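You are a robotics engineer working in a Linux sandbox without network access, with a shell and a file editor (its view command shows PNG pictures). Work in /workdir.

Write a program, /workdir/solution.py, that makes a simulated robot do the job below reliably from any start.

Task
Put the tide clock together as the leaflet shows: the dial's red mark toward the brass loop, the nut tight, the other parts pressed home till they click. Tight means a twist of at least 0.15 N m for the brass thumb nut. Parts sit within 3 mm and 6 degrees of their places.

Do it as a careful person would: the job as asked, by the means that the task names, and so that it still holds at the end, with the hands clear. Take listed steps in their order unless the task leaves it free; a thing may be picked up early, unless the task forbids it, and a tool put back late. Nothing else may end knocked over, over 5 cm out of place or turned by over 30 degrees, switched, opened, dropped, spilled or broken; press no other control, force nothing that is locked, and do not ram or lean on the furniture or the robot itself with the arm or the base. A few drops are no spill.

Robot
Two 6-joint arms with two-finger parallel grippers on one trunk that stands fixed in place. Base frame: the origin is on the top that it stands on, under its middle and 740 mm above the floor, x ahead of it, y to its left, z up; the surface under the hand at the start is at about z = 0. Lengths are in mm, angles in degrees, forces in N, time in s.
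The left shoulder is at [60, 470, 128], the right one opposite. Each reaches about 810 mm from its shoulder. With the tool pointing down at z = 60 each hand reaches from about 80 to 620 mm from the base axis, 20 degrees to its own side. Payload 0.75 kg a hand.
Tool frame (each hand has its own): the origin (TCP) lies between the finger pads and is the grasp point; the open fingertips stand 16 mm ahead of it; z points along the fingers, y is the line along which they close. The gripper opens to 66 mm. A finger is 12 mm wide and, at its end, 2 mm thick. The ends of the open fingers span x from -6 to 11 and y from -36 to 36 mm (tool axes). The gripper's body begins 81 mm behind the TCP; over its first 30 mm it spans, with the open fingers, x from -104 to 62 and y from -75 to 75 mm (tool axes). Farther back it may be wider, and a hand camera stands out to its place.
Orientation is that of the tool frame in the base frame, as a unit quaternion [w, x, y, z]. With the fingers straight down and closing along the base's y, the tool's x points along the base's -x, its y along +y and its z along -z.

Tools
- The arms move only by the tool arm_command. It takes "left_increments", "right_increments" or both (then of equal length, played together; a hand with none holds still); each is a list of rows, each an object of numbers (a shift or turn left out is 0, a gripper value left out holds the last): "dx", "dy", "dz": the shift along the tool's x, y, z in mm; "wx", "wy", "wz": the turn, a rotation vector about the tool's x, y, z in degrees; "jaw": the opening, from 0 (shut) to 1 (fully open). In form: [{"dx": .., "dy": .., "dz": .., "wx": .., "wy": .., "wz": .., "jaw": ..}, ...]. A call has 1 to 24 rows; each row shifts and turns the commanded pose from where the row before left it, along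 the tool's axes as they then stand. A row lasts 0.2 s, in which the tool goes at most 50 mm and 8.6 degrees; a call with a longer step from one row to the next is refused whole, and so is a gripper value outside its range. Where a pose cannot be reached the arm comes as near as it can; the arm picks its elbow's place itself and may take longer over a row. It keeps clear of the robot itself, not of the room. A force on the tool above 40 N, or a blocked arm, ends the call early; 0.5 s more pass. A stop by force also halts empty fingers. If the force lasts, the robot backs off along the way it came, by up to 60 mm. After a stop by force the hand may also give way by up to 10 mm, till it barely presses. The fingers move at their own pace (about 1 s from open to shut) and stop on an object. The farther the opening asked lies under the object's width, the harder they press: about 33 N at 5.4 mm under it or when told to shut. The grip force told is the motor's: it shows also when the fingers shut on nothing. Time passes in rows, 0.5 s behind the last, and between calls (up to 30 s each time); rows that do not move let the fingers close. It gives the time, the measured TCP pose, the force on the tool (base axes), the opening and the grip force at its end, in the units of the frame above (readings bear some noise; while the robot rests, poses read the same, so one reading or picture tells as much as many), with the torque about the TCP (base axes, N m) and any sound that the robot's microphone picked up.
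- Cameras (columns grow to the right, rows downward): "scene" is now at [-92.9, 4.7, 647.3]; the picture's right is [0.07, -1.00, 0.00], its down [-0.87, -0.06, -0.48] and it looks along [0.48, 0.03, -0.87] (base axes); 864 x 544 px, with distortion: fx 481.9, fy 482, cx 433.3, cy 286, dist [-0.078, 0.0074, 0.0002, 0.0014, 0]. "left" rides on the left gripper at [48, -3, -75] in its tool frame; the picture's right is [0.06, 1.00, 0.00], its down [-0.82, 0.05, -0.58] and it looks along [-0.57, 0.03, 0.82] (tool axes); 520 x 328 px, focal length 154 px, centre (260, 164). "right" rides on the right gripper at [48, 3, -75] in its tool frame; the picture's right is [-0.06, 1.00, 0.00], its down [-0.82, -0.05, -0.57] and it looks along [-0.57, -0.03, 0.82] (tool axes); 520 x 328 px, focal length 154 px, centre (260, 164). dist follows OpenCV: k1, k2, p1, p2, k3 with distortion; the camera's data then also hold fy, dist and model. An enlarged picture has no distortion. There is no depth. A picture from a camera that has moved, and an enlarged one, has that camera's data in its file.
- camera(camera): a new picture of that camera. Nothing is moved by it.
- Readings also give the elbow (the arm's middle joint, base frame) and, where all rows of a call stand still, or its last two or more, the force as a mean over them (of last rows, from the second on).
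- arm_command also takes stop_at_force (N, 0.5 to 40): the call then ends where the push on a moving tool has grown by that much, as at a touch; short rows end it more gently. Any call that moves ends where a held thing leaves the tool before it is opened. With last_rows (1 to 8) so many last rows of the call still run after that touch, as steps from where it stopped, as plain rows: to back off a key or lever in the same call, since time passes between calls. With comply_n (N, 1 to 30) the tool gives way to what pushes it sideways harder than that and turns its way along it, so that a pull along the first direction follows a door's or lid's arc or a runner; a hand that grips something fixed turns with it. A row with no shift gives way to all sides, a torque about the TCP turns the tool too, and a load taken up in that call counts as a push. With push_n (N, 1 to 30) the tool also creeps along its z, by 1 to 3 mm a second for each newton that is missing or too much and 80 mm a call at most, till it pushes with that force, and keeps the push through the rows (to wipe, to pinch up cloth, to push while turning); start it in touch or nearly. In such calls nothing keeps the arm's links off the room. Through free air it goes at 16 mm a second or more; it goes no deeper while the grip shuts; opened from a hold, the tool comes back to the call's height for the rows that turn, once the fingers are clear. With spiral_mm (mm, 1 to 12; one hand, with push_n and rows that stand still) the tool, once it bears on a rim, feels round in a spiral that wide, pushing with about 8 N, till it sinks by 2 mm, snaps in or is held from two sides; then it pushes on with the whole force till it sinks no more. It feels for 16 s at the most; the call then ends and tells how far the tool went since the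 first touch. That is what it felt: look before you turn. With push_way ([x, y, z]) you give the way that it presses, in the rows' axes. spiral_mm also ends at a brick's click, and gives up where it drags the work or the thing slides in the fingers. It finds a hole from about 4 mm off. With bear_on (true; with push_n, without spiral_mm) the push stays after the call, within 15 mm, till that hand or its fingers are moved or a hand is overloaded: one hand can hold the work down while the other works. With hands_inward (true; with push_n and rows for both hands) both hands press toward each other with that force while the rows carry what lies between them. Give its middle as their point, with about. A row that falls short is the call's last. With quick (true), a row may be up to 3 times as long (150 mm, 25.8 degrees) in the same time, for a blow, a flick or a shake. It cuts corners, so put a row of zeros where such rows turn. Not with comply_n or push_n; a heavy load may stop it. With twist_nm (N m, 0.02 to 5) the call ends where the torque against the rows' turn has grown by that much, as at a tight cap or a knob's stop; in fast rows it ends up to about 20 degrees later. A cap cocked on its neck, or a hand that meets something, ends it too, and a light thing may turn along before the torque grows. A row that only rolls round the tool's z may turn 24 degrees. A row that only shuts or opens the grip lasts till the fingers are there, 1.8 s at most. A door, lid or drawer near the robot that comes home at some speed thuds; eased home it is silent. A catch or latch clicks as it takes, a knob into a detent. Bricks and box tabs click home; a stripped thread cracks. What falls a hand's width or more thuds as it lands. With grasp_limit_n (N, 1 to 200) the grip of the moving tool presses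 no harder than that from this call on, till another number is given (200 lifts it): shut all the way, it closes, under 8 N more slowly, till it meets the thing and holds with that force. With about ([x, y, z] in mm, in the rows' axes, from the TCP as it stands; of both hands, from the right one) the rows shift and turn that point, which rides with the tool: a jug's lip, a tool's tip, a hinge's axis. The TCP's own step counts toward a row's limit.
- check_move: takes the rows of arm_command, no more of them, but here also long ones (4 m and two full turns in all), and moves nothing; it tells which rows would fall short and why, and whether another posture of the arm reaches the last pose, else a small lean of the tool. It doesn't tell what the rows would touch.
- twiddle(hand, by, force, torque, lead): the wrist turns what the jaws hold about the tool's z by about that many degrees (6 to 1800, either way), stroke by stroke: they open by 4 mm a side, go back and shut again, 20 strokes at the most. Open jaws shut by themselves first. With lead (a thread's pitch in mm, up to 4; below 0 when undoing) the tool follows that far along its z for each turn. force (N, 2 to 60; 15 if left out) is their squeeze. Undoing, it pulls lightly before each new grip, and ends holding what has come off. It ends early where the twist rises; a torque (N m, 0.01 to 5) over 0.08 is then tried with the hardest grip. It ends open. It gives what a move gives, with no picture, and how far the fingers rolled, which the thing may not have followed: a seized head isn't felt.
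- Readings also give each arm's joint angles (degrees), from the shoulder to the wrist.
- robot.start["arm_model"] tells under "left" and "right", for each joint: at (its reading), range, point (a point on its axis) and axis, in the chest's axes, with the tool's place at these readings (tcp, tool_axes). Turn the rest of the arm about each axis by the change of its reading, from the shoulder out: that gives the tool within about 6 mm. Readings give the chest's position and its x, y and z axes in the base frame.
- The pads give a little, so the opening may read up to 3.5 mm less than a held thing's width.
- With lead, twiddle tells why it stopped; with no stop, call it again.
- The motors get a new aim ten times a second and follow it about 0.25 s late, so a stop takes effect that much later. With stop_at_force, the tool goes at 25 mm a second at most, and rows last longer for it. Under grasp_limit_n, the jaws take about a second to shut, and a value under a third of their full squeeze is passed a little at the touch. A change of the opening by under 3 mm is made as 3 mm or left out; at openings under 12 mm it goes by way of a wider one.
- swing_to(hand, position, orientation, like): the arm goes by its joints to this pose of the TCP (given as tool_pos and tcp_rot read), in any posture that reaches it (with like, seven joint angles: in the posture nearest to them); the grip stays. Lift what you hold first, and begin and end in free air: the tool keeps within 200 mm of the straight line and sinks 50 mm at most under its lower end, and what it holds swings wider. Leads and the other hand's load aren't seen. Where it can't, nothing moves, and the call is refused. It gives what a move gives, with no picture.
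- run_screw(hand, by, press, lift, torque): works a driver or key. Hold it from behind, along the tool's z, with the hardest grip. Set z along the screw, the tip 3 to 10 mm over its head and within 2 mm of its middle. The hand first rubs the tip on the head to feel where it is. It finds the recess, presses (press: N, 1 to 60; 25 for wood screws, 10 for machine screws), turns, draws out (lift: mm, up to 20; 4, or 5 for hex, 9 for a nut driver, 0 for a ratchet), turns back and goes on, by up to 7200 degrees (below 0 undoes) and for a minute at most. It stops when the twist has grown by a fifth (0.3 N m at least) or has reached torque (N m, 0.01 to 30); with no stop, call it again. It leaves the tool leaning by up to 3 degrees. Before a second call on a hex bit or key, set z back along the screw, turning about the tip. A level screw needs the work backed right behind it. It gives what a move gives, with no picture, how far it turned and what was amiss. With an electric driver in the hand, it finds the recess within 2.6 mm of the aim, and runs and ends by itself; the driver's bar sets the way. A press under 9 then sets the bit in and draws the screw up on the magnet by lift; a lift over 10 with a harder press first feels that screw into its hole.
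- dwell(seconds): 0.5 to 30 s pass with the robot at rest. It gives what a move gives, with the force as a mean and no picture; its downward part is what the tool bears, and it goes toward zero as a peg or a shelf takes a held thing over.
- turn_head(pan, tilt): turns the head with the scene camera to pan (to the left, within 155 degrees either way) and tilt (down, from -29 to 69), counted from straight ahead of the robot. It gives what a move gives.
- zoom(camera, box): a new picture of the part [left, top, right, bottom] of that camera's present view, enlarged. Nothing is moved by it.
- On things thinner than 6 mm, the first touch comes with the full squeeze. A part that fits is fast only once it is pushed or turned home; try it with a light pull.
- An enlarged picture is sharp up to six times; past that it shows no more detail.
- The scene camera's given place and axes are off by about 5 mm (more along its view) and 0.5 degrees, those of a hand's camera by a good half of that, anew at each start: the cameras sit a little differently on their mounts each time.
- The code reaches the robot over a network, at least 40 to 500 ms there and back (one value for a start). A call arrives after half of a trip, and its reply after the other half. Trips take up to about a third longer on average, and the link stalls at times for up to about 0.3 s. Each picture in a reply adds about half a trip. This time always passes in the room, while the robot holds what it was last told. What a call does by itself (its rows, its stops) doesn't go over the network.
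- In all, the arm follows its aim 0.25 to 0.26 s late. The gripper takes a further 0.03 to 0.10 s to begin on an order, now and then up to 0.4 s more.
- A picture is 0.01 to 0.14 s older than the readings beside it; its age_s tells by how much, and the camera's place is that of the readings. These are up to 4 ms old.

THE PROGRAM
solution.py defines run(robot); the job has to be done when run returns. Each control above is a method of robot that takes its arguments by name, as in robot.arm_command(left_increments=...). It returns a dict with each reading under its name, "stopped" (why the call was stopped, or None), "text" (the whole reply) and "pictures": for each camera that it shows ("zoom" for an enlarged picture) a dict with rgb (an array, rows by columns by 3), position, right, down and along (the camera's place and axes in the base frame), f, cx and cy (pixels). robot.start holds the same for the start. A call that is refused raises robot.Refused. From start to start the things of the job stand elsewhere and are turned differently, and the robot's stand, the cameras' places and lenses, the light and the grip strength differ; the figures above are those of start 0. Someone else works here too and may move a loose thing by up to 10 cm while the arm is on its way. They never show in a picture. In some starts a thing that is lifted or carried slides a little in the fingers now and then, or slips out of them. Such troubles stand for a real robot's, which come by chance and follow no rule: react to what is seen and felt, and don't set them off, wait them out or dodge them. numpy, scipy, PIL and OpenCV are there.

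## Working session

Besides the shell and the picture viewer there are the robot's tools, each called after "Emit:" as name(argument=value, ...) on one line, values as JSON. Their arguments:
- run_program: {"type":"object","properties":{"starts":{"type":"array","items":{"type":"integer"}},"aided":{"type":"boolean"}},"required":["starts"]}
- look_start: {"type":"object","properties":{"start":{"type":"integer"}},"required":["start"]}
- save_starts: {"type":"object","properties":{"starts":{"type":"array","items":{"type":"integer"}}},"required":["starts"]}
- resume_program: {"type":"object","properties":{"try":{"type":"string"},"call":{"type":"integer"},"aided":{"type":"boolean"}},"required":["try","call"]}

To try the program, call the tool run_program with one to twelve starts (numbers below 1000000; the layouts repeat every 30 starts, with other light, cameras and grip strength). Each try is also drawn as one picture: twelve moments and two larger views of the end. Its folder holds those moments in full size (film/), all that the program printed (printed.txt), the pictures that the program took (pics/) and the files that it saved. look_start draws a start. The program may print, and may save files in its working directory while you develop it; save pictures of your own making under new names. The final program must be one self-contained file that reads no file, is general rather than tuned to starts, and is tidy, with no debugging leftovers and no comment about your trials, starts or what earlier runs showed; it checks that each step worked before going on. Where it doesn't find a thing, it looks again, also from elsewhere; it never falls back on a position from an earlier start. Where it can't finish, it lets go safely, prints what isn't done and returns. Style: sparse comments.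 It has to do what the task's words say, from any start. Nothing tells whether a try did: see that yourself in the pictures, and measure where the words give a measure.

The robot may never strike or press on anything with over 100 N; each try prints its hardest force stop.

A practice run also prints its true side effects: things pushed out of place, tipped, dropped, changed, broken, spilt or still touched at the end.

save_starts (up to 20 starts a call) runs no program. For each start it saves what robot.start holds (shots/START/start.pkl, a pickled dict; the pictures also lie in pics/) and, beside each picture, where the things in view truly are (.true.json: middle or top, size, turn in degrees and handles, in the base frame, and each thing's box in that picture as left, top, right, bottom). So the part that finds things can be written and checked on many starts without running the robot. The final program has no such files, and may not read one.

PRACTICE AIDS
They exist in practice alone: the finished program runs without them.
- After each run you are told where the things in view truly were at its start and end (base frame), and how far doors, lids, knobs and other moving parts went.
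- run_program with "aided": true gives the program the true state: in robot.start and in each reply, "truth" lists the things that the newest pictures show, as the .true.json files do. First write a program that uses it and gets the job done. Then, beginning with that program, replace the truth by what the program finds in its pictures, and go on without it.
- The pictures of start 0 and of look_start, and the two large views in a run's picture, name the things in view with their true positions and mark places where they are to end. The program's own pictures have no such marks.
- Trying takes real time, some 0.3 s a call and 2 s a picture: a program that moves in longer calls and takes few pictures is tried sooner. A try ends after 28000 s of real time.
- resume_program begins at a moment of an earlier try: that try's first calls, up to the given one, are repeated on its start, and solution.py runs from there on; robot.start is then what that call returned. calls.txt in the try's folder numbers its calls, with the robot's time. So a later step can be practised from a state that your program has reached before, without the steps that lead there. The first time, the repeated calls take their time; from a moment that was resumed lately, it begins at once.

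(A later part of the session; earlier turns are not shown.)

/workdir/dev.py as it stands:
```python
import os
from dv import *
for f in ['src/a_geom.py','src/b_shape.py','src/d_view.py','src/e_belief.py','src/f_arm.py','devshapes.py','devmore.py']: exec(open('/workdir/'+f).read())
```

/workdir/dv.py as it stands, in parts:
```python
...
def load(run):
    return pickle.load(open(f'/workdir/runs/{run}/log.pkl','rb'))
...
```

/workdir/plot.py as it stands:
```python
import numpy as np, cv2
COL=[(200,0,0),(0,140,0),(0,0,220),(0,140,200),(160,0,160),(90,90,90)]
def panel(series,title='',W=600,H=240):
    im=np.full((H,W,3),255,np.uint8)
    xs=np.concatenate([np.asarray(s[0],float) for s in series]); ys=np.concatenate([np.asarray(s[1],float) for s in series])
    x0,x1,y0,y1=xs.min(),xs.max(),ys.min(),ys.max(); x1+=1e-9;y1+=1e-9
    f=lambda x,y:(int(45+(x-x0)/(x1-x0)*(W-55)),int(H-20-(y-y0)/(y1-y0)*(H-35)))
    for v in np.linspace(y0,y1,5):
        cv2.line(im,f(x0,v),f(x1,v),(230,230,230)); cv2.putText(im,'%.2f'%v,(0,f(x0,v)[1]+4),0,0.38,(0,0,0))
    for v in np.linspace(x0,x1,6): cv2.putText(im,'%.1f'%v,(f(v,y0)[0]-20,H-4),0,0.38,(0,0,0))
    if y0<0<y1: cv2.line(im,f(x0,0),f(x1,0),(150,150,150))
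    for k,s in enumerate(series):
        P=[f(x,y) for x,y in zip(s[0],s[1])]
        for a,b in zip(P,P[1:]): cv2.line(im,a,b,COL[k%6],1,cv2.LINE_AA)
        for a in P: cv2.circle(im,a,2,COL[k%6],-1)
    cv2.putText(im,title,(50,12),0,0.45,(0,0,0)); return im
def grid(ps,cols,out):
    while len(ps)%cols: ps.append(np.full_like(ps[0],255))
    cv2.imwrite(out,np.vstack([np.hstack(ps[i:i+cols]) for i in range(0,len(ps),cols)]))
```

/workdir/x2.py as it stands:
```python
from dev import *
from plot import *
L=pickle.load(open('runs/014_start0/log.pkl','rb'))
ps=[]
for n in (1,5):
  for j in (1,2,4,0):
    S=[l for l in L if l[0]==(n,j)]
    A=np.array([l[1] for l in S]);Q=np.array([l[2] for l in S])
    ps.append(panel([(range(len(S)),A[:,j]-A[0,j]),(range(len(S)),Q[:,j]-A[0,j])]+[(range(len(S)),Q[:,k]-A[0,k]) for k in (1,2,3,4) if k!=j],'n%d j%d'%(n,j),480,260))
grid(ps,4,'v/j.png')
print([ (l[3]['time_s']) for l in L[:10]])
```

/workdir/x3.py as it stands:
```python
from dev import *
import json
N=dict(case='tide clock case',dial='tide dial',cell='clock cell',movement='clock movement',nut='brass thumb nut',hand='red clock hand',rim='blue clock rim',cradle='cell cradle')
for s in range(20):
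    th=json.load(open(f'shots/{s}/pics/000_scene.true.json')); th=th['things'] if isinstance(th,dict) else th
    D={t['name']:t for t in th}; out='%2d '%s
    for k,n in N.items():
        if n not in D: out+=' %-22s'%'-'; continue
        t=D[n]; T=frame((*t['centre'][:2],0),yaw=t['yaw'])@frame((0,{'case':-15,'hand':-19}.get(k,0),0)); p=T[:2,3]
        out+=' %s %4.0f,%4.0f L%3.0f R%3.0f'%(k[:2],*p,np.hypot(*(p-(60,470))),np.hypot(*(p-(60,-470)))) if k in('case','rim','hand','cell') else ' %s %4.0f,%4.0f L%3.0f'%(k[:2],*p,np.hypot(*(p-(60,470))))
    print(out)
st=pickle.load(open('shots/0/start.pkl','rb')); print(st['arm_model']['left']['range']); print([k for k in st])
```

View /workdir/v/a.png

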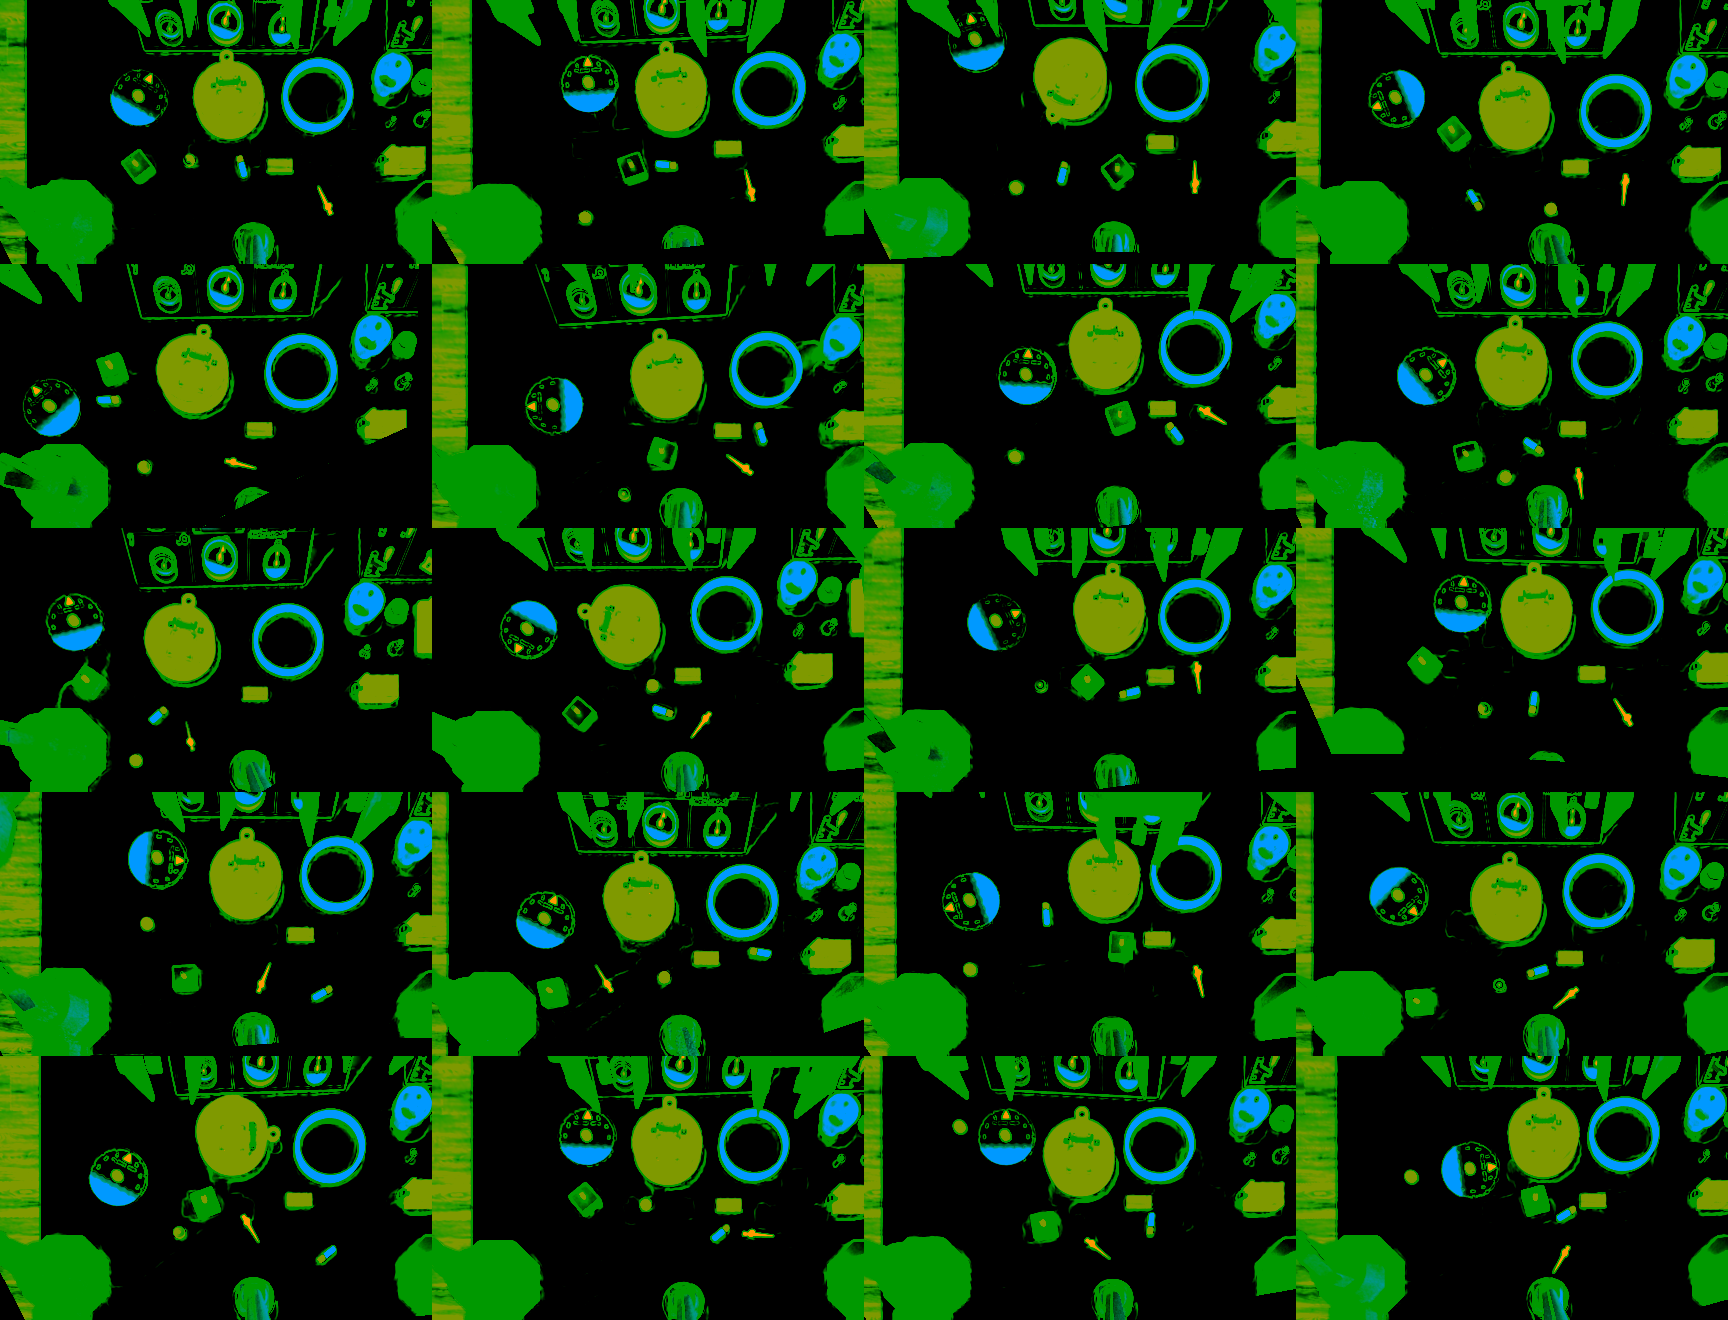

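```bash
cd /workdir && for r in 020 021 022; do echo "=== $r"; awk '/^def run/{f=1} f' runs/${r}_start0/solution.py; done; cat runs/020_start0/printed.txt | cut -c1-170 | head -90
```

```text
=== 020
def run(robot):
    robot,J,L,R=restore(robot,'/workdir/runs/017_start0/ck_nut_on.pkl')
    m=J.movement; part=J.nut
    goal=lambda:frame(m.T[:3,3]+Z*29,yaw=yaw_of(part.T))
    print(np.degrees(L.q), L.chain.forward(L.q)[1][:,5], L.chain.forward(L.q)[0][:3,2])
    for i in range(12):
        h=offset(part.T,goal())[2]; room=160-L.twist; q0=L.q[5]
        if h>2.2:
            r=L.roll(room,24,twist_nm=.15); print('rolled',np.degrees(L.q[5]-q0),L.torque,L.force,r['stopped'])
        else:
            save(J,'n%d'%i)
            L.glide(np.zeros(6),load=8)
            while L.twist<155:
                r=L.roll(min(60,160-L.twist),3,twist_nm=.2); print('slow',np.degrees(L.q[5]-q0),L.torque,L.force,r['stopped'])
                if r['stopped']: break
        state(L,part,goal(),'turned')
        L.glide(np.zeros(6)); T=inv(J.case.T)@part.T; L.jaws(38); part.put(frame((*m.local[:2,3],T[2,3])),spread(.2,1,.1,.01),J.case)
        J.belief.loosen(J.case.slot,spread(1,0,0,1)); J.belief.loosen(J.dial.slot,spread(0,0,0,1))
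        J.look(L.eye,J.case,J.dial); J.look(L.eye,part); tell(robot,'nut','dial','case'); print('height',part.local[2,3])
        if r['stopped'] and h<=2.2: break
        L.roll(-160-L.twist)
        yaw=yaw_of(L.T@np.diag([-1,1,-1,1])); g=lambda:down(part.T[:3,3]+Z*(TIP-1),yaw)
        n=robot.n; ok=L.settle(g(),within=.5); print('at grip',ok,robot.n-n,six(offset(L.T,g())))
        L.jaws(0); part.put(inv(L.T)@part.T,spread(.5,.5,.5,.01),L)
    save(J,'nut_done')
=== 021
def run(robot):
    robot,J,L,R=restore(robot,'/workdir/runs/020_start0/ck_n7.pkl')
    m=J.movement; part=J.nut
    T=inv(J.case.T)@part.T; L.jaws(38); part.put(frame((*m.local[:2,3],T[2,3])),spread(.2,1,.1,.01),J.case)
    J.look(L.eye,J.case,J.dial); J.look(L.eye,part)
    yaw=yaw_of(L.T@np.diag([-1,1,-1,1])); g=lambda:down(part.T[:3,3]+Z*(TIP-4.5),yaw)
    L.settle(g(),within=.5); print(six(offset(L.T,g()))); L.jaws(0); part.put(inv(L.T)@part.T,spread(.5,.5,.5,.01),L)
    L.glide(np.zeros(6),load=10); q0=L.twist
    def show():
        robot.camera(camera='left'); t={t['name']:t for t in robot.truth}
        print('twist %.1f'%(L.twist-q0),L.torque,L.force,'w',L.opening,'z %.1f'%L.T[2,3],[(t[n]['yaw'],t[n]['centre'][:2]) for n in('tide clock case','tide dial','brass thumb nut') if n in t])
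    show()
    for i in range(20):
        L.roll(6); show()
        if L.torque[2]>.42: break
    for i in range(14): L.roll(-4); show()
=== 022
def run(robot):
    robot,J,L,R=restore(robot,'/workdir/runs/020_start0/ck_n7.pkl'); robot.n=306
    m=J.movement; part=J.nut
    L.send([row()]); L.aim=L.q-L.lag-L.chain.forward(L.q)[1].T@np.r_[L.force,1000*L.torque]/L.STIFFNESS
    L.glide(np.zeros(6)); L.jaws(40); part.put(frame((*m.local[:2,3],41.1)),spread(.2,.3,.1,.01),J.case)
    L.go(raised(L.T,45),15); L.jaws(66); J.belief.loosen(J.case.slot,spread(1,0,0,1)); J.look(L.eye,J.case,J.dial); J.look(L.eye,part); print(part.local[:3,3]); tell(robot,'nut')
    L.go(raised(L.T,20)); L.go(down((260,360,280),0))
    part=J.hand
    R.go(down((*J.rim.T[:2,3],120),0)); J.look(R.eye,J.rim); R.go(down((*J.rim.T[:2,3],120),120)); J.look(R.eye,J.rim)
    pick(J,R,part,grip(part,90)); tell(robot,'hand')
    spot=frame((170,20,0),yaw=-90)
    R.go(raised(spot,80)@inv(part.local)); R.go(raised(spot,6)@inv(part.local),15)
    for h in (3,0,-2): R.step(raised(spot,h),part.local); state(R,part,spot,'set')
    T=part.T; R.jaws(30); part.lay(T,1,2); R.go(raised(R.T,85)); R.jaws(66); R.go(down((200,-300,280),0))
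    pick(J,L,part,grip(part,0)); tell(robot,'hand')
    goal=lambda:frame(m.T[:3,3]+Z*38,J.case.T[:3,:3])
    for h in (35,14):
        L.go(raised(goal(),h)@inv(part.local),20); J.look(L.eye,J.case,J.dial); J.look(L.eye,J.nut); J.look(L.eye,part)
    save(J,'hand')
    insert(J,L,part,goal); release(J,L,part); save(J,'hand_done')
    L.go(raised(L.T,20)); L.go(down((260,360,280),0))
    part=J.rim; c=J.case.T[:3,3]; print(c)
    for yaw in (0,100,-80):
        R.go(down(c+(-45,-75,100),yaw)); J.look(R.eye,J.case,J.dial)
    print(np.degrees(R.errors[:6]))
    part.lay(frame(part.T[:3,3]),1,1)
    pick(J,R,part,grip(part,150)); tell(robot,'rim')
    goal=lambda:frame(J.case.T[:3,3]+Z*35.5)
    for h in (40,14):
        R.go(raised(goal(),h)@inv(part.local),20); J.look(R.eye,J.case,J.dial); J.look(R.eye,part); print(six(offset(part.local,inv(grip(part,150)))))
    save(J,'rim')
    insert(J,R,part,goal); release(J,R,part); save(J,'rim_done')
[54.6  34.73 69.88 -1.59 76.83 54.02] [ 0.06  0.09  0.   -0.01 -0.04  1.  ] [ 0.01  0.04 -1.  ]
rolled -213.9005077531678 [ 0.16 -0.23  0.05] [-1.5 -0.9  3.5] None
turned miss [0.8 -0.7 7.5 | 0.5 0.9 -0.0] F [-1.5 -0.9  3.5] w 26.7
  look 1 left case sup 1.00 n 76 chi 1 [0.9 -0.3 -0.1 | 0.1 -0.0 -0.0] 
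  look 2 left dial sup 0.90 n 129 chi 0 [-0.1 -0.0 0.0 | -0.0 -0.1 0.0] 
  look 3 left nut sup 0.85 n 104 chi 3 [-0.2 -0.0 0.1 | -0.1 -0.0 -0.0] 
  TRUE tide clock case [372.0, 63.0, 21.0] yaw -87.0 tilt 0 [0.0, 41.0]
  TRUE tide dial [357.0, 62.0, 35.0] yaw -86.0 tilt 0 [29.0, 41.0]
  TRUE brass thumb nut [357.0, 62.0, 52.0] yaw 143.0 tilt 0 [48.0, 56.0]
height 47.85180276153347
at grip True 1 [0.4 -0.1 -0.2 | 0.8 0.8 0.2]
rolled -318.78368892541675 [ 0.08 -0.01  0.05] [-0.2 -0.5  2.7] None
turned miss [-0.4 0.6 6.7 | 0.9 -0.4 -0.0] F [-0.2 -0.5  2.7] w 26.1
  look 4 left case sup 1.00 n 68 chi 1 [-0.4 0.5 0.1 | 0.0 0.0 0.0] 
  look 5 left dial sup 0.90 n 124 chi 1 [-0.1 0.0 0.1 | -0.0 -0.1 -0.7] 
  look 6 left nut sup 0.86 n 100 chi 4 [-0.1 0.1 -0.1 | -0.1 -0.1 -0.0] 
  TRUE tide clock case [371.0, 64.0, 21.0] yaw -88.0 tilt 0 [0.0, 41.0]
  TRUE tide dial [356.0, 63.0, 35.0] yaw -86.0 tilt 0 [29.0, 41.0]
  TRUE brass thumb nut [356.0, 63.0, 51.0] yaw -172.0 tilt 0 [47.0, 55.0]
height 46.85165705001925
at grip True 0 [0.4 -0.2 -0.0 | 1.0 0.5 -0.0]
rolled -319.1525379181633 [ 0.16 -0.08  0.06] [ 0.3 -3.3 -1.2] None
turned miss [1.1 -0.2 6.1 | 0.6 -0.9 0.0] F [ 0.3 -3.3 -1.2] w 26.4
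  look 7 left case sup 1.00 n 69 chi 1 [0.6 0.1 -0.0 | 0.0 0.0 0.0] 
  look 8 left dial sup 0.90 n 121 chi 3 [-0.0 -0.0 0.0 | -0.0 -0.0 -2.4] 
  look 9 left nut sup 0.79 n 97 chi 4 [-0.1 0.0 -0.5 | -0.1 -0.0 -0.0] 
  TRUE tide clock case [372.0, 63.0, 21.0] yaw -90.0 tilt 0 [0.0, 41.0]
  TRUE tide dial [357.0, 63.0, 35.0] yaw -89.0 tilt 0 [29.0, 41.0]
  TRUE brass thumb nut [357.0, 63.0, 50.0] yaw -134.0 tilt 0 [46.0, 54.0]
height 45.76750538389308
at grip True 2 [0.4 -0.2 0.5 | 1.0 0.4 0.2]
rolled -319.0304353475188 [ 0.11 -0.15  0.02] [ 0.7 -0.7 -0.4] None
turned miss [-0.6 1.3 4.8 | 0.8 -0.7 -0.0] F [ 0.7 -0.7 -0.4] w 26.7
  look 10 left case sup 1.00 n 68 chi 1 [-0.6 1.1 -0.0 | 0.1 0.0 0.0] 
  look 11 left dial sup 0.89 n 119 chi 1 [-0.1 0.0 0.1 | -0.0 -0.0 -0.8] 
  look 12 left nut sup 0.80 n 97 chi 1 [-0.1 0.0 -0.3 | -0.0 -0.0 0.0] 
  TRUE tide clock case [372.0, 64.0, 21.0] yaw -91.0 tilt 0 [0.0, 41.0]
  TRUE tide dial [356.0, 64.0, 35.0] yaw -90.0 tilt 0 [29.0, 41.0]
  TRUE brass thumb nut [357.0, 64.0, 48.0] yaw -93.0 tilt 0 [44.0, 52.0]
height 44.746431224597366
at grip True 1 [0.3 -0.4 -0.9 | 0.2 0.3 0.1]
rolled -318.80882221754024 [ 0.04 -0.03  0.  ] [ 1.8 -2.6 -1.7] None
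turned miss [-0.1 3.2 4.1 | 0.4 0.4 0.0] F [ 1.8 -2.6 -1.7] w 26.1
  look 13 left case sup 1.00 n 67 chi 12 [0.2 3.8 -0.0 | 0.1 0.0 -0.0] 
  look 14 left dial sup 0.67 n 121 chi 2 [-0.0 0.1 -0.0 | -0.1 -0.0 -0.3] 
  look 15 left nut sup 0.80 n 97 chi 2 [-0.0 -0.0 0.0 | -0.0 -0.0 -0.0] 
  TRUE tide clock case [371.0, 65.0, 21.0] yaw -99.0 tilt 0 [0.0, 41.0]
  TRUE tide dial [356.0, 68.0, 35.0] yaw -98.0 tilt 0 [29.0, 41.0]
  TRUE brass thumb nut [356.0, 68.0, 47.0] yaw -51.0 tilt 0 [43.0, 51.0]
height 43.688764215516365
at grip True 1 [0.2 -0.1 -0.1 | 0.2 0.4 0.1]
rolled -318.2405980031957 [-0.09 -0.07  0.02] [-0.3  0.  -0.2] None
turned miss [-0.3 0.3 2.8 | 0.5 -0.3 -0.0] F [-0.3  0.  -0.2] w 26.7
  look 16 left case sup 1.00 n 68 chi 1 [-0.5 0.7 0.1 | 0.1 0.0 0.0] 
  look 17 left dial sup 0.89 n 115 chi 12 [-0.1 0.1 0.1 | -0.0 -0.1 -6.7] 
  look 18 left nut sup 0.78 n 96 chi 1 [-0.0 0.1 -0.2 | -0.0 -0.0 0.0] 
  TRUE tide clock case [371.0, 66.0, 21.0] yaw -98.0 tilt 0 [0.0, 41.0]
  TRUE tide dial [355.0, 68.0, 35.0] yaw -97.0 tilt 0 [29.0, 41.0]
  TRUE brass thumb nut [356.0, 68.0, 46.0] yaw -10.0 tilt 0 [42.0, 50.0]
height 42.54597704958741
at grip True 5 [-0.3 0.5 0.2 | 0.2 -0.2 -0.1]
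rolled -319.06171257363286 [-0.16  0.13  0.08] [ 0.8 -1.9 -0.4] None
turned miss [1.1 1.8 1.2 | 0.0 -0.2 -0.0] F [ 0.8 -1.9 -0.4] w 26.7
  look 19 left case sup 1.00 n 66 chi 4 [1.1 1.8 -0.0 | 0.1 0.1 0.0] 
  look 20 left dial sup 0.89 n 108 chi 2 [-0.0 0.0 0.0 | -0.0 -0.0 -1.8] 
  look 21 left nut sup 0.80 n 96 chi 1 [0.0 0.0 0.2 | -0.0 -0.0 0.0] 
  TRUE tide clock case [372.0, 67.0, 21.0] yaw -100.0 tilt 0 [0.0, 41.0]
  TRUE tide dial [357.0, 70.0, 35.0] yaw -98.0 tilt 0 [29.0, 41.0]
  TRUE brass thumb nut [357.0, 70.0, 45.0] yaw 31.0 tilt 0 [41.0, 49.0]
height 41.528054417067295
at grip True 2 [0.1 -0.1 0.3 | -0.0 -0.4 0.1]
CHECKPOINT n7 call 264
slow -59.23659121301095 [-0.08 -0.06  0.26] [ 0.5 -1.1  5. ] None
slow -118.78310337645567 [0.02 0.04 0.51] [-0.5 -1.2  7.6] None
  >> 268 arm_command stopped in row 20 (left hand): the held thing left the tool; the commanded pose is now the measured one
slow -179.25276980578252 [ 0.05  0.05 -0.06] [-0.3 -1.2  4.9] stopped in row 20 (left hand): the held thing left the tool; the commanded pose is now the measured one
turned miss [3.7 7.4 -0.6 | 0.9 -0.6 -0.0] F [-0.3 -1.2  4.9] w 0.0
  look 22 left case sup 0.34 n 77 chi 24 [4.2 -3.5 -0.0 | -0.1 -0.0 -0.0] BAD
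  look 23 left dial sup 0.08 n 66 chi 33 [4.0 -4.8 -0.1 | -0.0 -0.1 0.1] BAD
  look 24 left nut sup 0.19 n 77 chi 29 [5.7 -2.0 0.5 | 0.0 0.0 0.0] BAD
  TRUE tide clock case [381.0, 53.0, 21.0] yaw -120.0 tilt 0 [0.0, 41.0]
  TRUE tide dial [367.0, 60.0, 35.0] yaw -119.0 tilt 0 [29.0, 41.0]
  TRUE brass thumb nut [368.0, 60.0, 45.0] yaw -64.0 tilt 0 [41.0, 49.0]
height 39.95113476868554
CHECKPOINT nut_done call 272
```

```bash
cd /workdir && cat runs/021_start0/printed.txt | cut -c1-170 | head -70; sed -n 1,100p runs/022_start0/printed.txt | cut -c1-150
```

```text
  look 1 left case sup 0.62 n 104 chi 2 [0.1 0.1 0.1 | 0.1 0.0 -0.8] 
  look 2 left dial sup 0.89 n 114 chi 0 [-0.0 -0.0 0.0 | -0.0 -0.0 0.1] 
  look 3 left nut sup 0.82 n 97 chi 6 [-0.1 -0.1 -0.1 | -0.1 -0.0 0.0] 
[0.1 -0.1 0.1 | -0.3 -0.4 0.0]
twist 0.0 [0.07 0.15 0.02] [ 0.7 -1.8 12. ] w 26.1 z 52.6 [(-100.0, [372.0, 67.0]), (-98.0, [357.0, 70.0]), (32.0, [357.0, 70.0])]
twist 5.7 [-0.01  0.01  0.05] [-0.4  0.5 11. ] w 26.1 z 52.6 [(-100.0, [372.0, 67.0]), (-98.0, [357.0, 70.0]), (26.0, [357.0, 70.0])]
twist 11.6 [0.   0.04 0.05] [-0.9  0.1 10.1] w 26.1 z 52.5 [(-100.0, [372.0, 67.0]), (-98.0, [357.0, 70.0]), (20.0, [357.0, 70.0])]
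twist 17.5 [-0.06  0.15  0.04] [-1.4  1.2  9.1] w 26.1 z 52.5 [(-100.0, [372.0, 67.0]), (-98.0, [357.0, 70.0]), (14.0, [357.0, 70.0])]
twist 23.3 [-0.06  0.11  0.08] [ 0.4 -0.5 10.2] w 26.1 z 52.5 [(-100.0, [372.0, 67.0]), (-98.0, [357.0, 70.0]), (8.0, [357.0, 70.0])]
twist 29.3 [-0.03  0.19  0.09] [ 0.4 -0.7 10.7] w 26.1 z 52.4 [(-100.0, [372.0, 67.0]), (-98.0, [357.0, 70.0]), (2.0, [357.0, 70.0])]
twist 35.3 [-0.01  0.14  0.07] [-1.5  0.1  9.2] w 26.1 z 52.5 [(-100.0, [372.0, 67.0]), (-98.0, [357.0, 70.0]), (-4.0, [357.0, 70.0])]
twist 41.4 [0.   0.15 0.08] [-0.6  0.8 10.6] w 26.1 z 52.6 [(-100.0, [372.0, 67.0]), (-98.0, [357.0, 70.0]), (-10.0, [357.0, 70.0])]
twist 47.2 [-0.05  0.1   0.13] [-2.2  0.7  7.9] w 26.1 z 52.5 [(-100.0, [372.0, 67.0]), (-98.0, [357.0, 70.0]), (-16.0, [357.0, 70.0])]
twist 53.1 [-0.13 -0.01  0.19] [-2.1  2.6  7.3] w 26.1 z 52.5 [(-100.0, [372.0, 67.0]), (-98.0, [357.0, 70.0]), (-22.0, [357.0, 70.0])]
twist 59.3 [0.1  0.1  0.24] [-0.2 -0.2 11.9] w 26.1 z 52.5 [(-100.0, [372.0, 67.0]), (-98.0, [357.0, 70.0]), (-28.0, [357.0, 70.0])]
twist 65.5 [0.07 0.07 0.35] [-1.8  0.6  9.5] w 26.1 z 52.3 [(-100.0, [372.0, 67.0]), (-99.0, [357.0, 70.0]), (-32.0, [357.0, 70.0])]
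twist 70.9 [0.01 0.04 0.38] [-3.1  0.4  8.8] w 26.1 z 52.0 [(-100.0, [372.0, 67.0]), (-99.0, [357.0, 70.0]), (-35.0, [357.0, 70.0])]
twist 77.1 [0.09 0.04 0.35] [-3.   1.6 11.3] w 26.4 z 51.6 [(-100.0, [372.0, 67.0]), (-99.0, [357.0, 70.0]), (-35.0, [357.0, 70.0])]
twist 83.5 [0.13 0.02 0.17] [-6.3  3.8  9.2] w 25.8 z 51.5 [(-100.0, [372.0, 67.0]), (-99.0, [357.0, 70.0]), (-35.0, [357.0, 70.0])]
twist 88.9 [0.04 0.03 0.33] [-6.2  4.1 10.1] w 25.5 z 51.2 [(-100.0, [372.0, 67.0]), (-99.0, [357.0, 70.0]), (-36.0, [357.0, 70.0])]
twist 95.3 [0.12 0.05 0.25] [-7.2  5.1  9.2] w 25.2 z 51.0 [(-100.0, [372.0, 67.0]), (-99.0, [357.0, 70.0]), (-36.0, [357.0, 70.0])]
twist 101.6 [0.1  0.   0.15] [-6.9  5.  11.7] w 24.3 z 50.5 [(-100.0, [373.0, 66.0]), (-99.0, [358.0, 69.0]), (-36.0, [359.0, 69.0])]
twist 107.6 [ 0.11 -0.1   0.15] [-8.3  6.6  9.7] w 23.1 z 50.0 [(-100.0, [374.0, 66.0]), (-99.0, [359.0, 68.0]), (-36.0, [359.0, 69.0])]
twist 113.2 [ 0.12 -0.06  0.21] [-6.   5.6 12.8] w 22.2 z 49.5 [(-100.0, [376.0, 65.0]), (-99.0, [360.0, 67.0]), (-36.0, [361.0, 67.0])]
twist 119.1 [ 0.   -0.07  0.32] [-7.9  6.7  9. ] w 13.2 z 47.2 [(-98.0, [381.0, 62.0]), (-97.0, [366.0, 64.0]), (-35.0, [366.0, 65.0])]
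twist 116.5 [ 0.31 -0.15  0.05] [-7.1  4.5  6.1] w 0.0 z 47.6 [(-98.0, [384.0, 61.0]), (-97.0, [368.0, 63.0]), (-35.0, [369.0, 63.0])]
  >> 325 arm_command stopped in row 1 (left hand): the held thing left the tool; the commanded pose is now the measured one
twist 116.4 [ 0.   -0.01  0.01] [-0.1  0.3  3.7] w 0.0 z 47.5 [(-98.0, [384.0, 61.0]), (-97.0, [368.0, 63.0]), (-35.0, [369.0, 63.0])]
twist 113.0 [ 0.07  0.02 -0.07] [ 0.6 -1.9  3.3] w 0.0 z 47.3 [(-98.0, [384.0, 61.0]), (-97.0, [368.0, 63.0]), (-35.0, [369.0, 63.0])]
twist 108.7 [ 0.    0.01 -0.02] [-0.4 -1.3  2. ] w 0.0 z 47.3 [(-98.0, [384.0, 61.0]), (-97.0, [368.0, 63.0]), (-35.0, [369.0, 63.0])]
twist 104.7 [ 0.02  0.02 -0.04] [ 1.3 -1.9  2.4] w 0.0 z 47.3 [(-98.0, [384.0, 61.0]), (-97.0, [368.0, 63.0]), (-35.0, [369.0, 63.0])]
twist 101.0 [ 0.07  0.02 -0.04] [ 0.9 -2.5  3.8] w 0.0 z 47.3 [(-98.0, [384.0, 61.0]), (-97.0, [368.0, 63.0]), (-35.0, [369.0, 63.0])]
twist 96.8 [ 0.04  0.   -0.08] [ 0.1 -2.7  1.9] w 0.0 z 47.3 [(-98.0, [384.0, 61.0]), (-97.0, [368.0, 63.0]), (-35.0, [369.0, 63.0])]
twist 92.7 [ 0.08  0.02 -0.03] [ 0.1 -1.8  0.6] w 0.0 z 47.7 [(-98.0, [384.0, 61.0]), (-97.0, [368.0, 63.0]), (-35.0, [369.0, 63.0])]
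twist 89.1 [ 0.02  0.02 -0.05] [-0.6 -1.4  1.6] w 0.0 z 47.2 [(-98.0, [384.0, 61.0]), (-97.0, [368.0, 63.0]), (-35.0, [369.0, 63.0])]
twist 84.9 [ 0.05  0.   -0.06] [-0.5 -1.4  0.5] w 0.0 z 47.4 [(-98.0, [384.0, 61.0]), (-97.0, [368.0, 63.0]), (-35.0, [369.0, 63.0])]
twist 80.9 [ 0.05  0.03 -0.03] [-1.5  0.5 -0.4] w 0.0 z 47.5 [(-98.0, [384.0, 61.0]), (-97.0, [368.0, 63.0]), (-35.0, [369.0, 63.0])]
twist 76.8 [-0.03  0.   -0.06] [-0.8  0.1  0.4] w 0.0 z 47.6 [(-98.0, [384.0, 61.0]), (-97.0, [368.0, 63.0]), (-35.0, [369.0, 63.0])]
twist 73.1 [ 0.03  0.02 -0.05] [-1.8  0.6 -0.7] w 0.0 z 47.7 [(-98.0, [384.0, 61.0]), (-97.0, [368.0, 63.0]), (-35.0, [369.0, 63.0])]
twist 68.8 [ 0.05  0.01 -0.07] [-1.5  0.9  0.6] w 0.0 z 47.8 [(-98.0, [384.0, 61.0]), (-97.0, [368.0, 63.0]), (-35.0, [369.0, 63.0])]
  look 1 left case sup 0.98 n 155 chi 12 [0.1 -0.7 0.0 | 0.0 -0.0 -6.7] 
  look 2 left dial sup 0.86 n 155 chi 3 [-0.0 0.0 0.0 | -0.0 0.0 1.5] 
  look 3 left nut sup 0.69 n 97 chi 5 [-0.0 0.0 -0.6 | -0.0 -0.0 -0.0] 
[ 0.14  0.29 40.7 ]
  TRUE brass thumb nut [357.0, 69.0, 45.0] yaw -35.0 tilt 0 [41.0, 49.0]
  look 4 right rim sup 0.98 n 158 chi 4 [-5.6 -3.8 0.9 | 0.5 3.0 -1.5] 
  look 5 right rim sup 0.99 n 165 chi 0 [0.2 0.4 0.0 | 0.1 -0.1 0.0] 
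  look 6 right hand sup 0.99 n 97 chi 1 [0.3 -0.2 0.6 | 0.1 0.0 -3.0] 
  look 7 right hand sup 0.96 n 96 chi 0 [-0.2 0.0 -0.1 | 0.0 -0.0 0.0] 
at grip True [0.3 0.1 0.1 | 0.3 0.1 -0.1] [ 0.1  0.5 -0.9]
grip 14.1 32.7 [0.4 0.3 0.3 | 0.3 -0.0 0.1]
  look 8 right hand sup 0.96 n 81 chi 0 [0.6 0.1 -0.2 | 0.1 -0.2 0.2] 
in hand [-0.0 -0.1 0.5 | 0.3 -0.1 -0.2]
  TRUE red clock hand [118.0, -180.0, 33.0] yaw -65.0 tilt 0 [27.0, 40.0]
set miss [1.1 -0.4 0.7 | -0.5 0.5 -0.2] F [-0.7 -2.9  0.2] w 14.1
set miss [1.6 0.7 0.3 | -0.2 0.2 0.1] F [ 0.5 -1.2  0.9] w 14.1
set miss [1.1 0.3 -0.0 | -0.4 0.2 0.1] F [ 0.8 -1.   3.2] w 14.1
  look 9 left hand sup 0.90 n 98 chi 2 [-0.2 1.2 0.1 | 0.0 0.0 1.7] 
  look 10 left hand sup 0.91 n 89 chi 0 [-0.1 0.0 -0.1 | 0.0 -0.0 -0.0] 
at grip True [0.2 0.6 -0.0 | 0.3 0.2 -0.0] [-1.4  1.1  0.1]
grip 14.1 32.9 [0.6 -0.5 0.1 | -0.2 0.1 -0.0]
  look 11 left hand sup 0.90 n 41 chi 0 [0.1 -0.4 -0.3 | -0.5 -0.0 0.1] 
in hand [0.1 0.1 0.4 | -0.2 -0.4 -0.1]
  TRUE red clock hand [189.0, 25.0, 27.0] yaw -88.0 tilt 1 [21.0, 34.0]
  look 12 left case sup 0.96 n 128 chi 1 [0.3 -0.3 -0.1 | -0.0 -0.0 0.0] 
  look 13 left dial sup 0.96 n 124 chi 0 [-0.0 0.1 0.0 | 0.0 0.0 0.0] 
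  look 14 left nut sup 0.78 n 85 chi 10 [-0.2 0.2 0.4 | -0.1 -0.1 -0.0] 
  look 15 left hand sup 0.76 n 42 chi 0 [-0.0 -0.0 -0.1 | -0.1 -0.0 0.0] 
  look 16 left case sup 0.93 n 112 chi 2 [0.2 0.1 0.2 | 0.0 0.0 -0.0] 
  look 17 left dial sup 0.94 n 107 chi 2 [0.0 0.0 0.1 | 0.0 -0.0 -0.0] 
  look 18 left nut sup 0.71 n 65 chi 3 [0.0 -0.1 0.3 | 0.0 0.0 0.0] 
  look 19 left hand sup 0.70 n 40 chi 0 [-0.0 -0.0 -0.0 | 0.0 -0.0 0.0] 
CHECKPOINT hand call 376
True 4
hover miss [0.6 -0.1 10.2 | 0.1 -0.3 0.1] F [ 1.3 -1.4 -0.6] w 14.1
down miss [-1.0 -0.7 7.7 | 0.1 0.3 0.2] F [-2.7  2.1  0.3] w 14.1
down miss [-0.4 0.4 4.3 | 0.6 0.4 0.2] F [-2.4  2.4 -0.6] w 14.1
down miss [-0.3 0.6 2.5 | 0.8 0.3 -0.0] F [-2.6  4.8  0.6] w 14.1
down miss [-0.2 0.1 2.5 | 0.8 0.4 0.1] F [-3.3  3.3  3.7] w 14.1
down miss [0.1 -0.1 2.3 | 0.8 0.4 0.1] F [-4.8  7.2  5.3] w 14.1
down miss [0.1 -0.1 2.3 | 0.8 0.4 0.1] F [-3.   5.4  5.2] w 14.1
  look 20 left hand sup 0.69 n 39 chi 0 [-0.0 -0.0 0.0 | 0.1 -0.0 -0.0] 
  TRUE tide clock case [372.0, 66.0, 21.0] yaw -100.0 tilt 0 [0.0, 41.0]
  TRUE red clock hand [376.0, 65.0, 58.0] yaw -100.0 tilt 1 [51.0, 65.0]
load 5 miss [0.1 -0.1 2.2 | 0.8 0.4 0.1] F [-1.6  3.3  7.7] w 14.1
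load 10 miss [0.0 -0.1 2.1 | 0.7 0.5 0.1] F [-2.1  3.3 12.6] w 14.1
  >> 390 arm_command heard: snap
load 15 miss [-0.2 0.2 1.1 | 1.0 0.7 0.2] F [-2.4  5.  17.7] w 14.1
  look 21 left hand sup 0.69 n 39 chi 0 [-0.0 -0.0 -0.0 | 0.1 -0.1 -0.0] 
  TRUE tide clock case [372.0, 66.0, 21.0] yaw -100.0 tilt 0 [0.0, 41.0]
  TRUE red clock hand [376.0, 65.0, 57.0] yaw -100.0 tilt 1 [50.0, 63.0]
relaxed miss [0.0 0.0 0.0 | 0.0 0.0 0.0] F [-0.4  0.6  2.8] w 14.1
  look 22 left case sup 0.97 n 172 chi 0 [-0.0 0.1 -0.1 | 0.0 0.0 0.0] 
  look 23 left hand sup 0.69 n 98 chi 1 [0.0 -0.0 0.1 | 1.1 -0.8 -0.2] 
  TRUE tide clock case [372.0, 66.0, 21.0] yaw -100.0 tilt 0 [0.0, 41.0]
  TRUE red clock hand [376.0, 66.0, 57.0] yaw -100.0 tilt 0 [51.0, 63.0]
seat [0.0 0.1 1.4 | -0.2 2.2 0.1]
CHECKPOINT hand_done call 397
[357.49  68.37  -0.12]
  look 24 right case sup 0.87 n 157 chi 2 [2.5 -2.0 0.1 | -0.1 0.1 -2.0] 
  look 25 right dial sup 0.83 n 123 chi 1 [0.1 0.1 0.0 | -0.1 0.1 -0.0] 
  look 26 right case sup 0.90 n 125 chi 1 [-0.3 0.2 0.1 | 0.1 0.1 -0.0] 
  look 27 right dial sup 0.82 n 93 chi 1 [0.0 0.1 -0.0 | -0.1 0.0 -0.0] 
  look 28 right case sup 0.94 n 125 chi 1 [-0.6 -0.2 0.0 | -0.0 0.1 0.0] 
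  look 29 right dial sup 0.93 n 116 chi 1 [-0.1 -0.0 0.0 | 0.0 -0.0 0.0] 
[ 0.66  0.15 -0.   -2.31 -1.9  -3.35]
  look 30 right rim sup 0.97 n 132 chi 1 [0.2 0.4 0.5 | 0.0 -0.1 0.0] 
  look 31 right rim sup 0.84 n 103 chi 2 [0.2 -0.3 -0.1 | -0.1 0.0 -0.0] 
at grip True [0.2 -0.8 -0.1 | -0.1 0.2 0.2] [-0.2 -1.4 -1.9]
grip 10.5 33.4 [2.2 0.7 -0.1 | 0.3 -0.3 0.3]
  look 32 right rim sup 0.45 n 84 chi 5 [-1.7 1.1 -0.1 | -0.5 -0.7 0.0] BAD
in hand [-1.2 0.0 0.5 | -0.4 -0.1 0.3]
  TRUE blue clock rim [373.0, -156.0, 27.0] yaw -78.0 tilt 3 [10.0, 43.0]
  look 33 right case sup 0.64 n 74 chi 1 [-0.1 -0.1 -0.0 | -0.1 -0.0 0.0] 
  look 34 right dial sup 0.92 n 98 chi 1 [-0.1 -0.0 0.1 | -0.0 -0.1 0.0] 
  look 35 right rim sup 0.73 n 88 chi 25 [-3.1 0.7 -3.6 | -2.5 2.3 0.0] 
[-4.1 1.0 3.8 | -3.7 -0.9 0.3]
  look 36 right case sup 0.41 n 66 chi 2 [0.3 0.3 0.3 | 0.0 -0.1 -0.0] BAD
  look 37 right dial sup 0.91 n 102 chi 3 [0.4 0.2 0.3 | 0.0 -0.1 -0.0] 
  look 38 right rim sup 0.69 n 88 chi 2 [-0.1 0.0 -0.2 | -0.1 0.0 -0.0] 
[-4.2 1.0 3.9 | -3.7 -0.8 0.3]
CHECKPOINT rim call 430
True 4
hover miss [-0.1 0.6 9.0 | -0.6 0.4 -0.0] F [ 0.5  0.7 -0.3] w 10.2
down miss [-0.2 -0.4 8.5 | -0.7 0.5 -0.0] F [-1.4 -2.  -0.1] w 10.2
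down miss [0.1 0.5 8.2 | -0.6 0.4 -0.0] F [-0.5 -1.4  0.6] w 10.2
down miss [0.0 0.2 5.8 | -0.7 0.5 0.0] F [-1.  -1.9  0. ] w 10.2
down miss [-0.0 0.0 4.6 | -0.8 0.6 -0.1] F [-2.3 -1.2  1.9] w 10.2
down miss [0.2 -0.0 3.3 | -0.7 0.5 -0.1] F [-0.6 -1.7  1.3] w 10.2
down miss [0.1 -0.2 1.6 | -0.8 0.6 -0.1] F [-2.2 -5.7  3. ] w 10.2
down miss [0.2 -0.1 1.4 | -0.9 0.6 -0.1] F [-2.9 -5.9  5. ] w 10.2
down miss [0.2 -0.1 1.4 | -0.9 0.6 -0.1] F [-3.9 -6.7  4.6] w 10.2
  look 39 right rim sup 0.56 n 90 chi 7 [0.2 0.2 -0.3 | 0.1 -0.2 -0.0] 
  TRUE tide clock case [372.0, 66.0, 21.0] yaw -100.0 tilt 0 [0.0, 41.0]
  TRUE blue clock rim [358.0, 69.0, 46.0] yaw -78.0 tilt 0 [37.0, 55.0]
load 5 miss [0.5 -0.2 0.1 | -1.0 0.6 -0.1] F [-3.3 -5.3  9.5] w 10.2
load 10 miss [0.6 -0.2 -0.7 | -1.2 0.7 -0.1] F [-4.  -5.6 13.9] w 10.2
load 15 miss [0.6 -0.2 -0.9 | -1.3 0.7 -0.2] F [-1.2 -1.9 20. ] w 10.2
load 20 miss [0.6 -0.1 -1.1 | -1.3 0.7 -0.2] F [-2.6 -3.8 23.1] w 10.2
load 25 miss [0.6 -0.3 -1.4 | -1.6 0.6 -0.2] F [-4.5 -4.2 25.5] w 10.2
```

```bash
cd /workdir && mkdir -p old && cp -r src old/src_v1 && cp dbg.py h9.py old/ && mv e[0-9]*.py t[0-9].py x2.py x3.py old/ 2>/dev/null; grep -n "zoom\|camera" runs/025_start0/calls.txt | head -5; python3 - <<'EOF'
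import pickle
st=pickle.load(open('/workdir/shots/0/start.pkl','rb')); print(st.keys()); print(st['pictures']['scene'].keys()); print(st['text'])
D=pickle.load(open('/workdir/runs/008_start0/log.pkl','rb')); print(D.keys()); 
for e in D['log'][:8]: print({k:(list(v.keys()) if isinstance(v,dict) else type(v).__name__) for k,v in e.items()})
EOF
```

```text
1:1 0.2 s zoom
2:2 0.5 s zoom
5:5 6.5 s zoom
6:6 6.9 s zoom
7:7 7.4 s zoom
dict_keys(['stopped', 'text', 'time_s', 'left_tool_pos', 'left_tcp_rot', 'left_force', 'left_ft_torque', 'left_grip_width', 'left_grasp_force', 'left_joint angles', 'left_elbow', 'right_tool_pos', 'right_tcp_rot', 'right_force', 'right_ft_torque', 'right_grip_width', 'right_grasp_force', 'right_joint angles', 'right_elbow', 'chest position', 'chest axes', 'head pan, tilt', 'pictures', 'arm_model'])
dict_keys(['position', 'right', 'down', 'along', 'f', 'cx', 'cy', 'fy', 'dist', 'model', 'age_s', 'rgb'])
time_s: 0.0
left_tool_pos: [323.0, 143.6, 248.1]
left_tcp_rot: [-0.007, 0.002, 1.0, 0.009]
left_force: [-0.3, -0.2, 0.2]
left_ft_torque: [0.0, 0.04, -0.01]
left_grip_width: 66.0
left_grasp_force: 0.0
left_joint angles: [51.2, 13.3, 0.0, 68.8, 0.0, 99.2, 50.9]
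left_elbow: [139.2, 370.9, 406.1]
right_tool_pos: [333.5, -111.2, 215.5]
right_tcp_rot: [-0.006, -0.005, 1.0, -0.008]
right_force: [0.0, 0.1, -0.3]
right_ft_torque: [-0.05, -0.01, -0.01]
right_grip_width: 66.0
right_grasp_force: 0.1
right_joint angles: [52.6, 19.4, 0.0, 66.0, 0.1, 95.7, 52.0]
right_elbow: [155.1, -346.1, 391.1]
chest position: [-0.1, 0.0, 128.0]
chest axes: [[1.0, 0.0004, 0.0], [-0.0004, 1.0, 0.0], [0.0, 0.0, 1.0]]
head pan, tilt: [4.1, 61.0]
dict_keys(['log', 'start'])
{'tag': 'str', 'pic': ['position', 'right', 'down', 'along', 'f', 'cx', 'cy', 'fy', 'dist', 'model', 'age_s', 'rgb']}
{'tag': 'str', 'pic': ['position', 'right', 'down', 'along', 'f', 'cx', 'cy', 'age_s', 'rgb']}
{'tag': 'str', 'pic': ['position', 'right', 'down', 'along', 'f', 'cx', 'cy', 'age_s', 'rgb']}
{'tag': 'str', 'pic': ['position', 'right', 'down', 'along', 'f', 'cx', 'cy', 'age_s', 'rgb']}
{'tag': 'str', 'pic': ['position', 'right', 'down', 'along', 'f', 'cx', 'cy', 'age_s', 'rgb']}
{'tag': 'str', 'pic': ['position', 'right', 'down', 'along', 'f', 'cx', 'cy', 'age_s', 'rgb']}
{'tag': 'str', 'pic': ['position', 'right', 'down', 'along', 'f', 'cx', 'cy', 'age_s', 'rgb']}
{'tag': 'str', 'pic': ['position', 'right', 'down', 'along', 'f', 'cx', 'cy', 'age_s', 'rgb']}
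```

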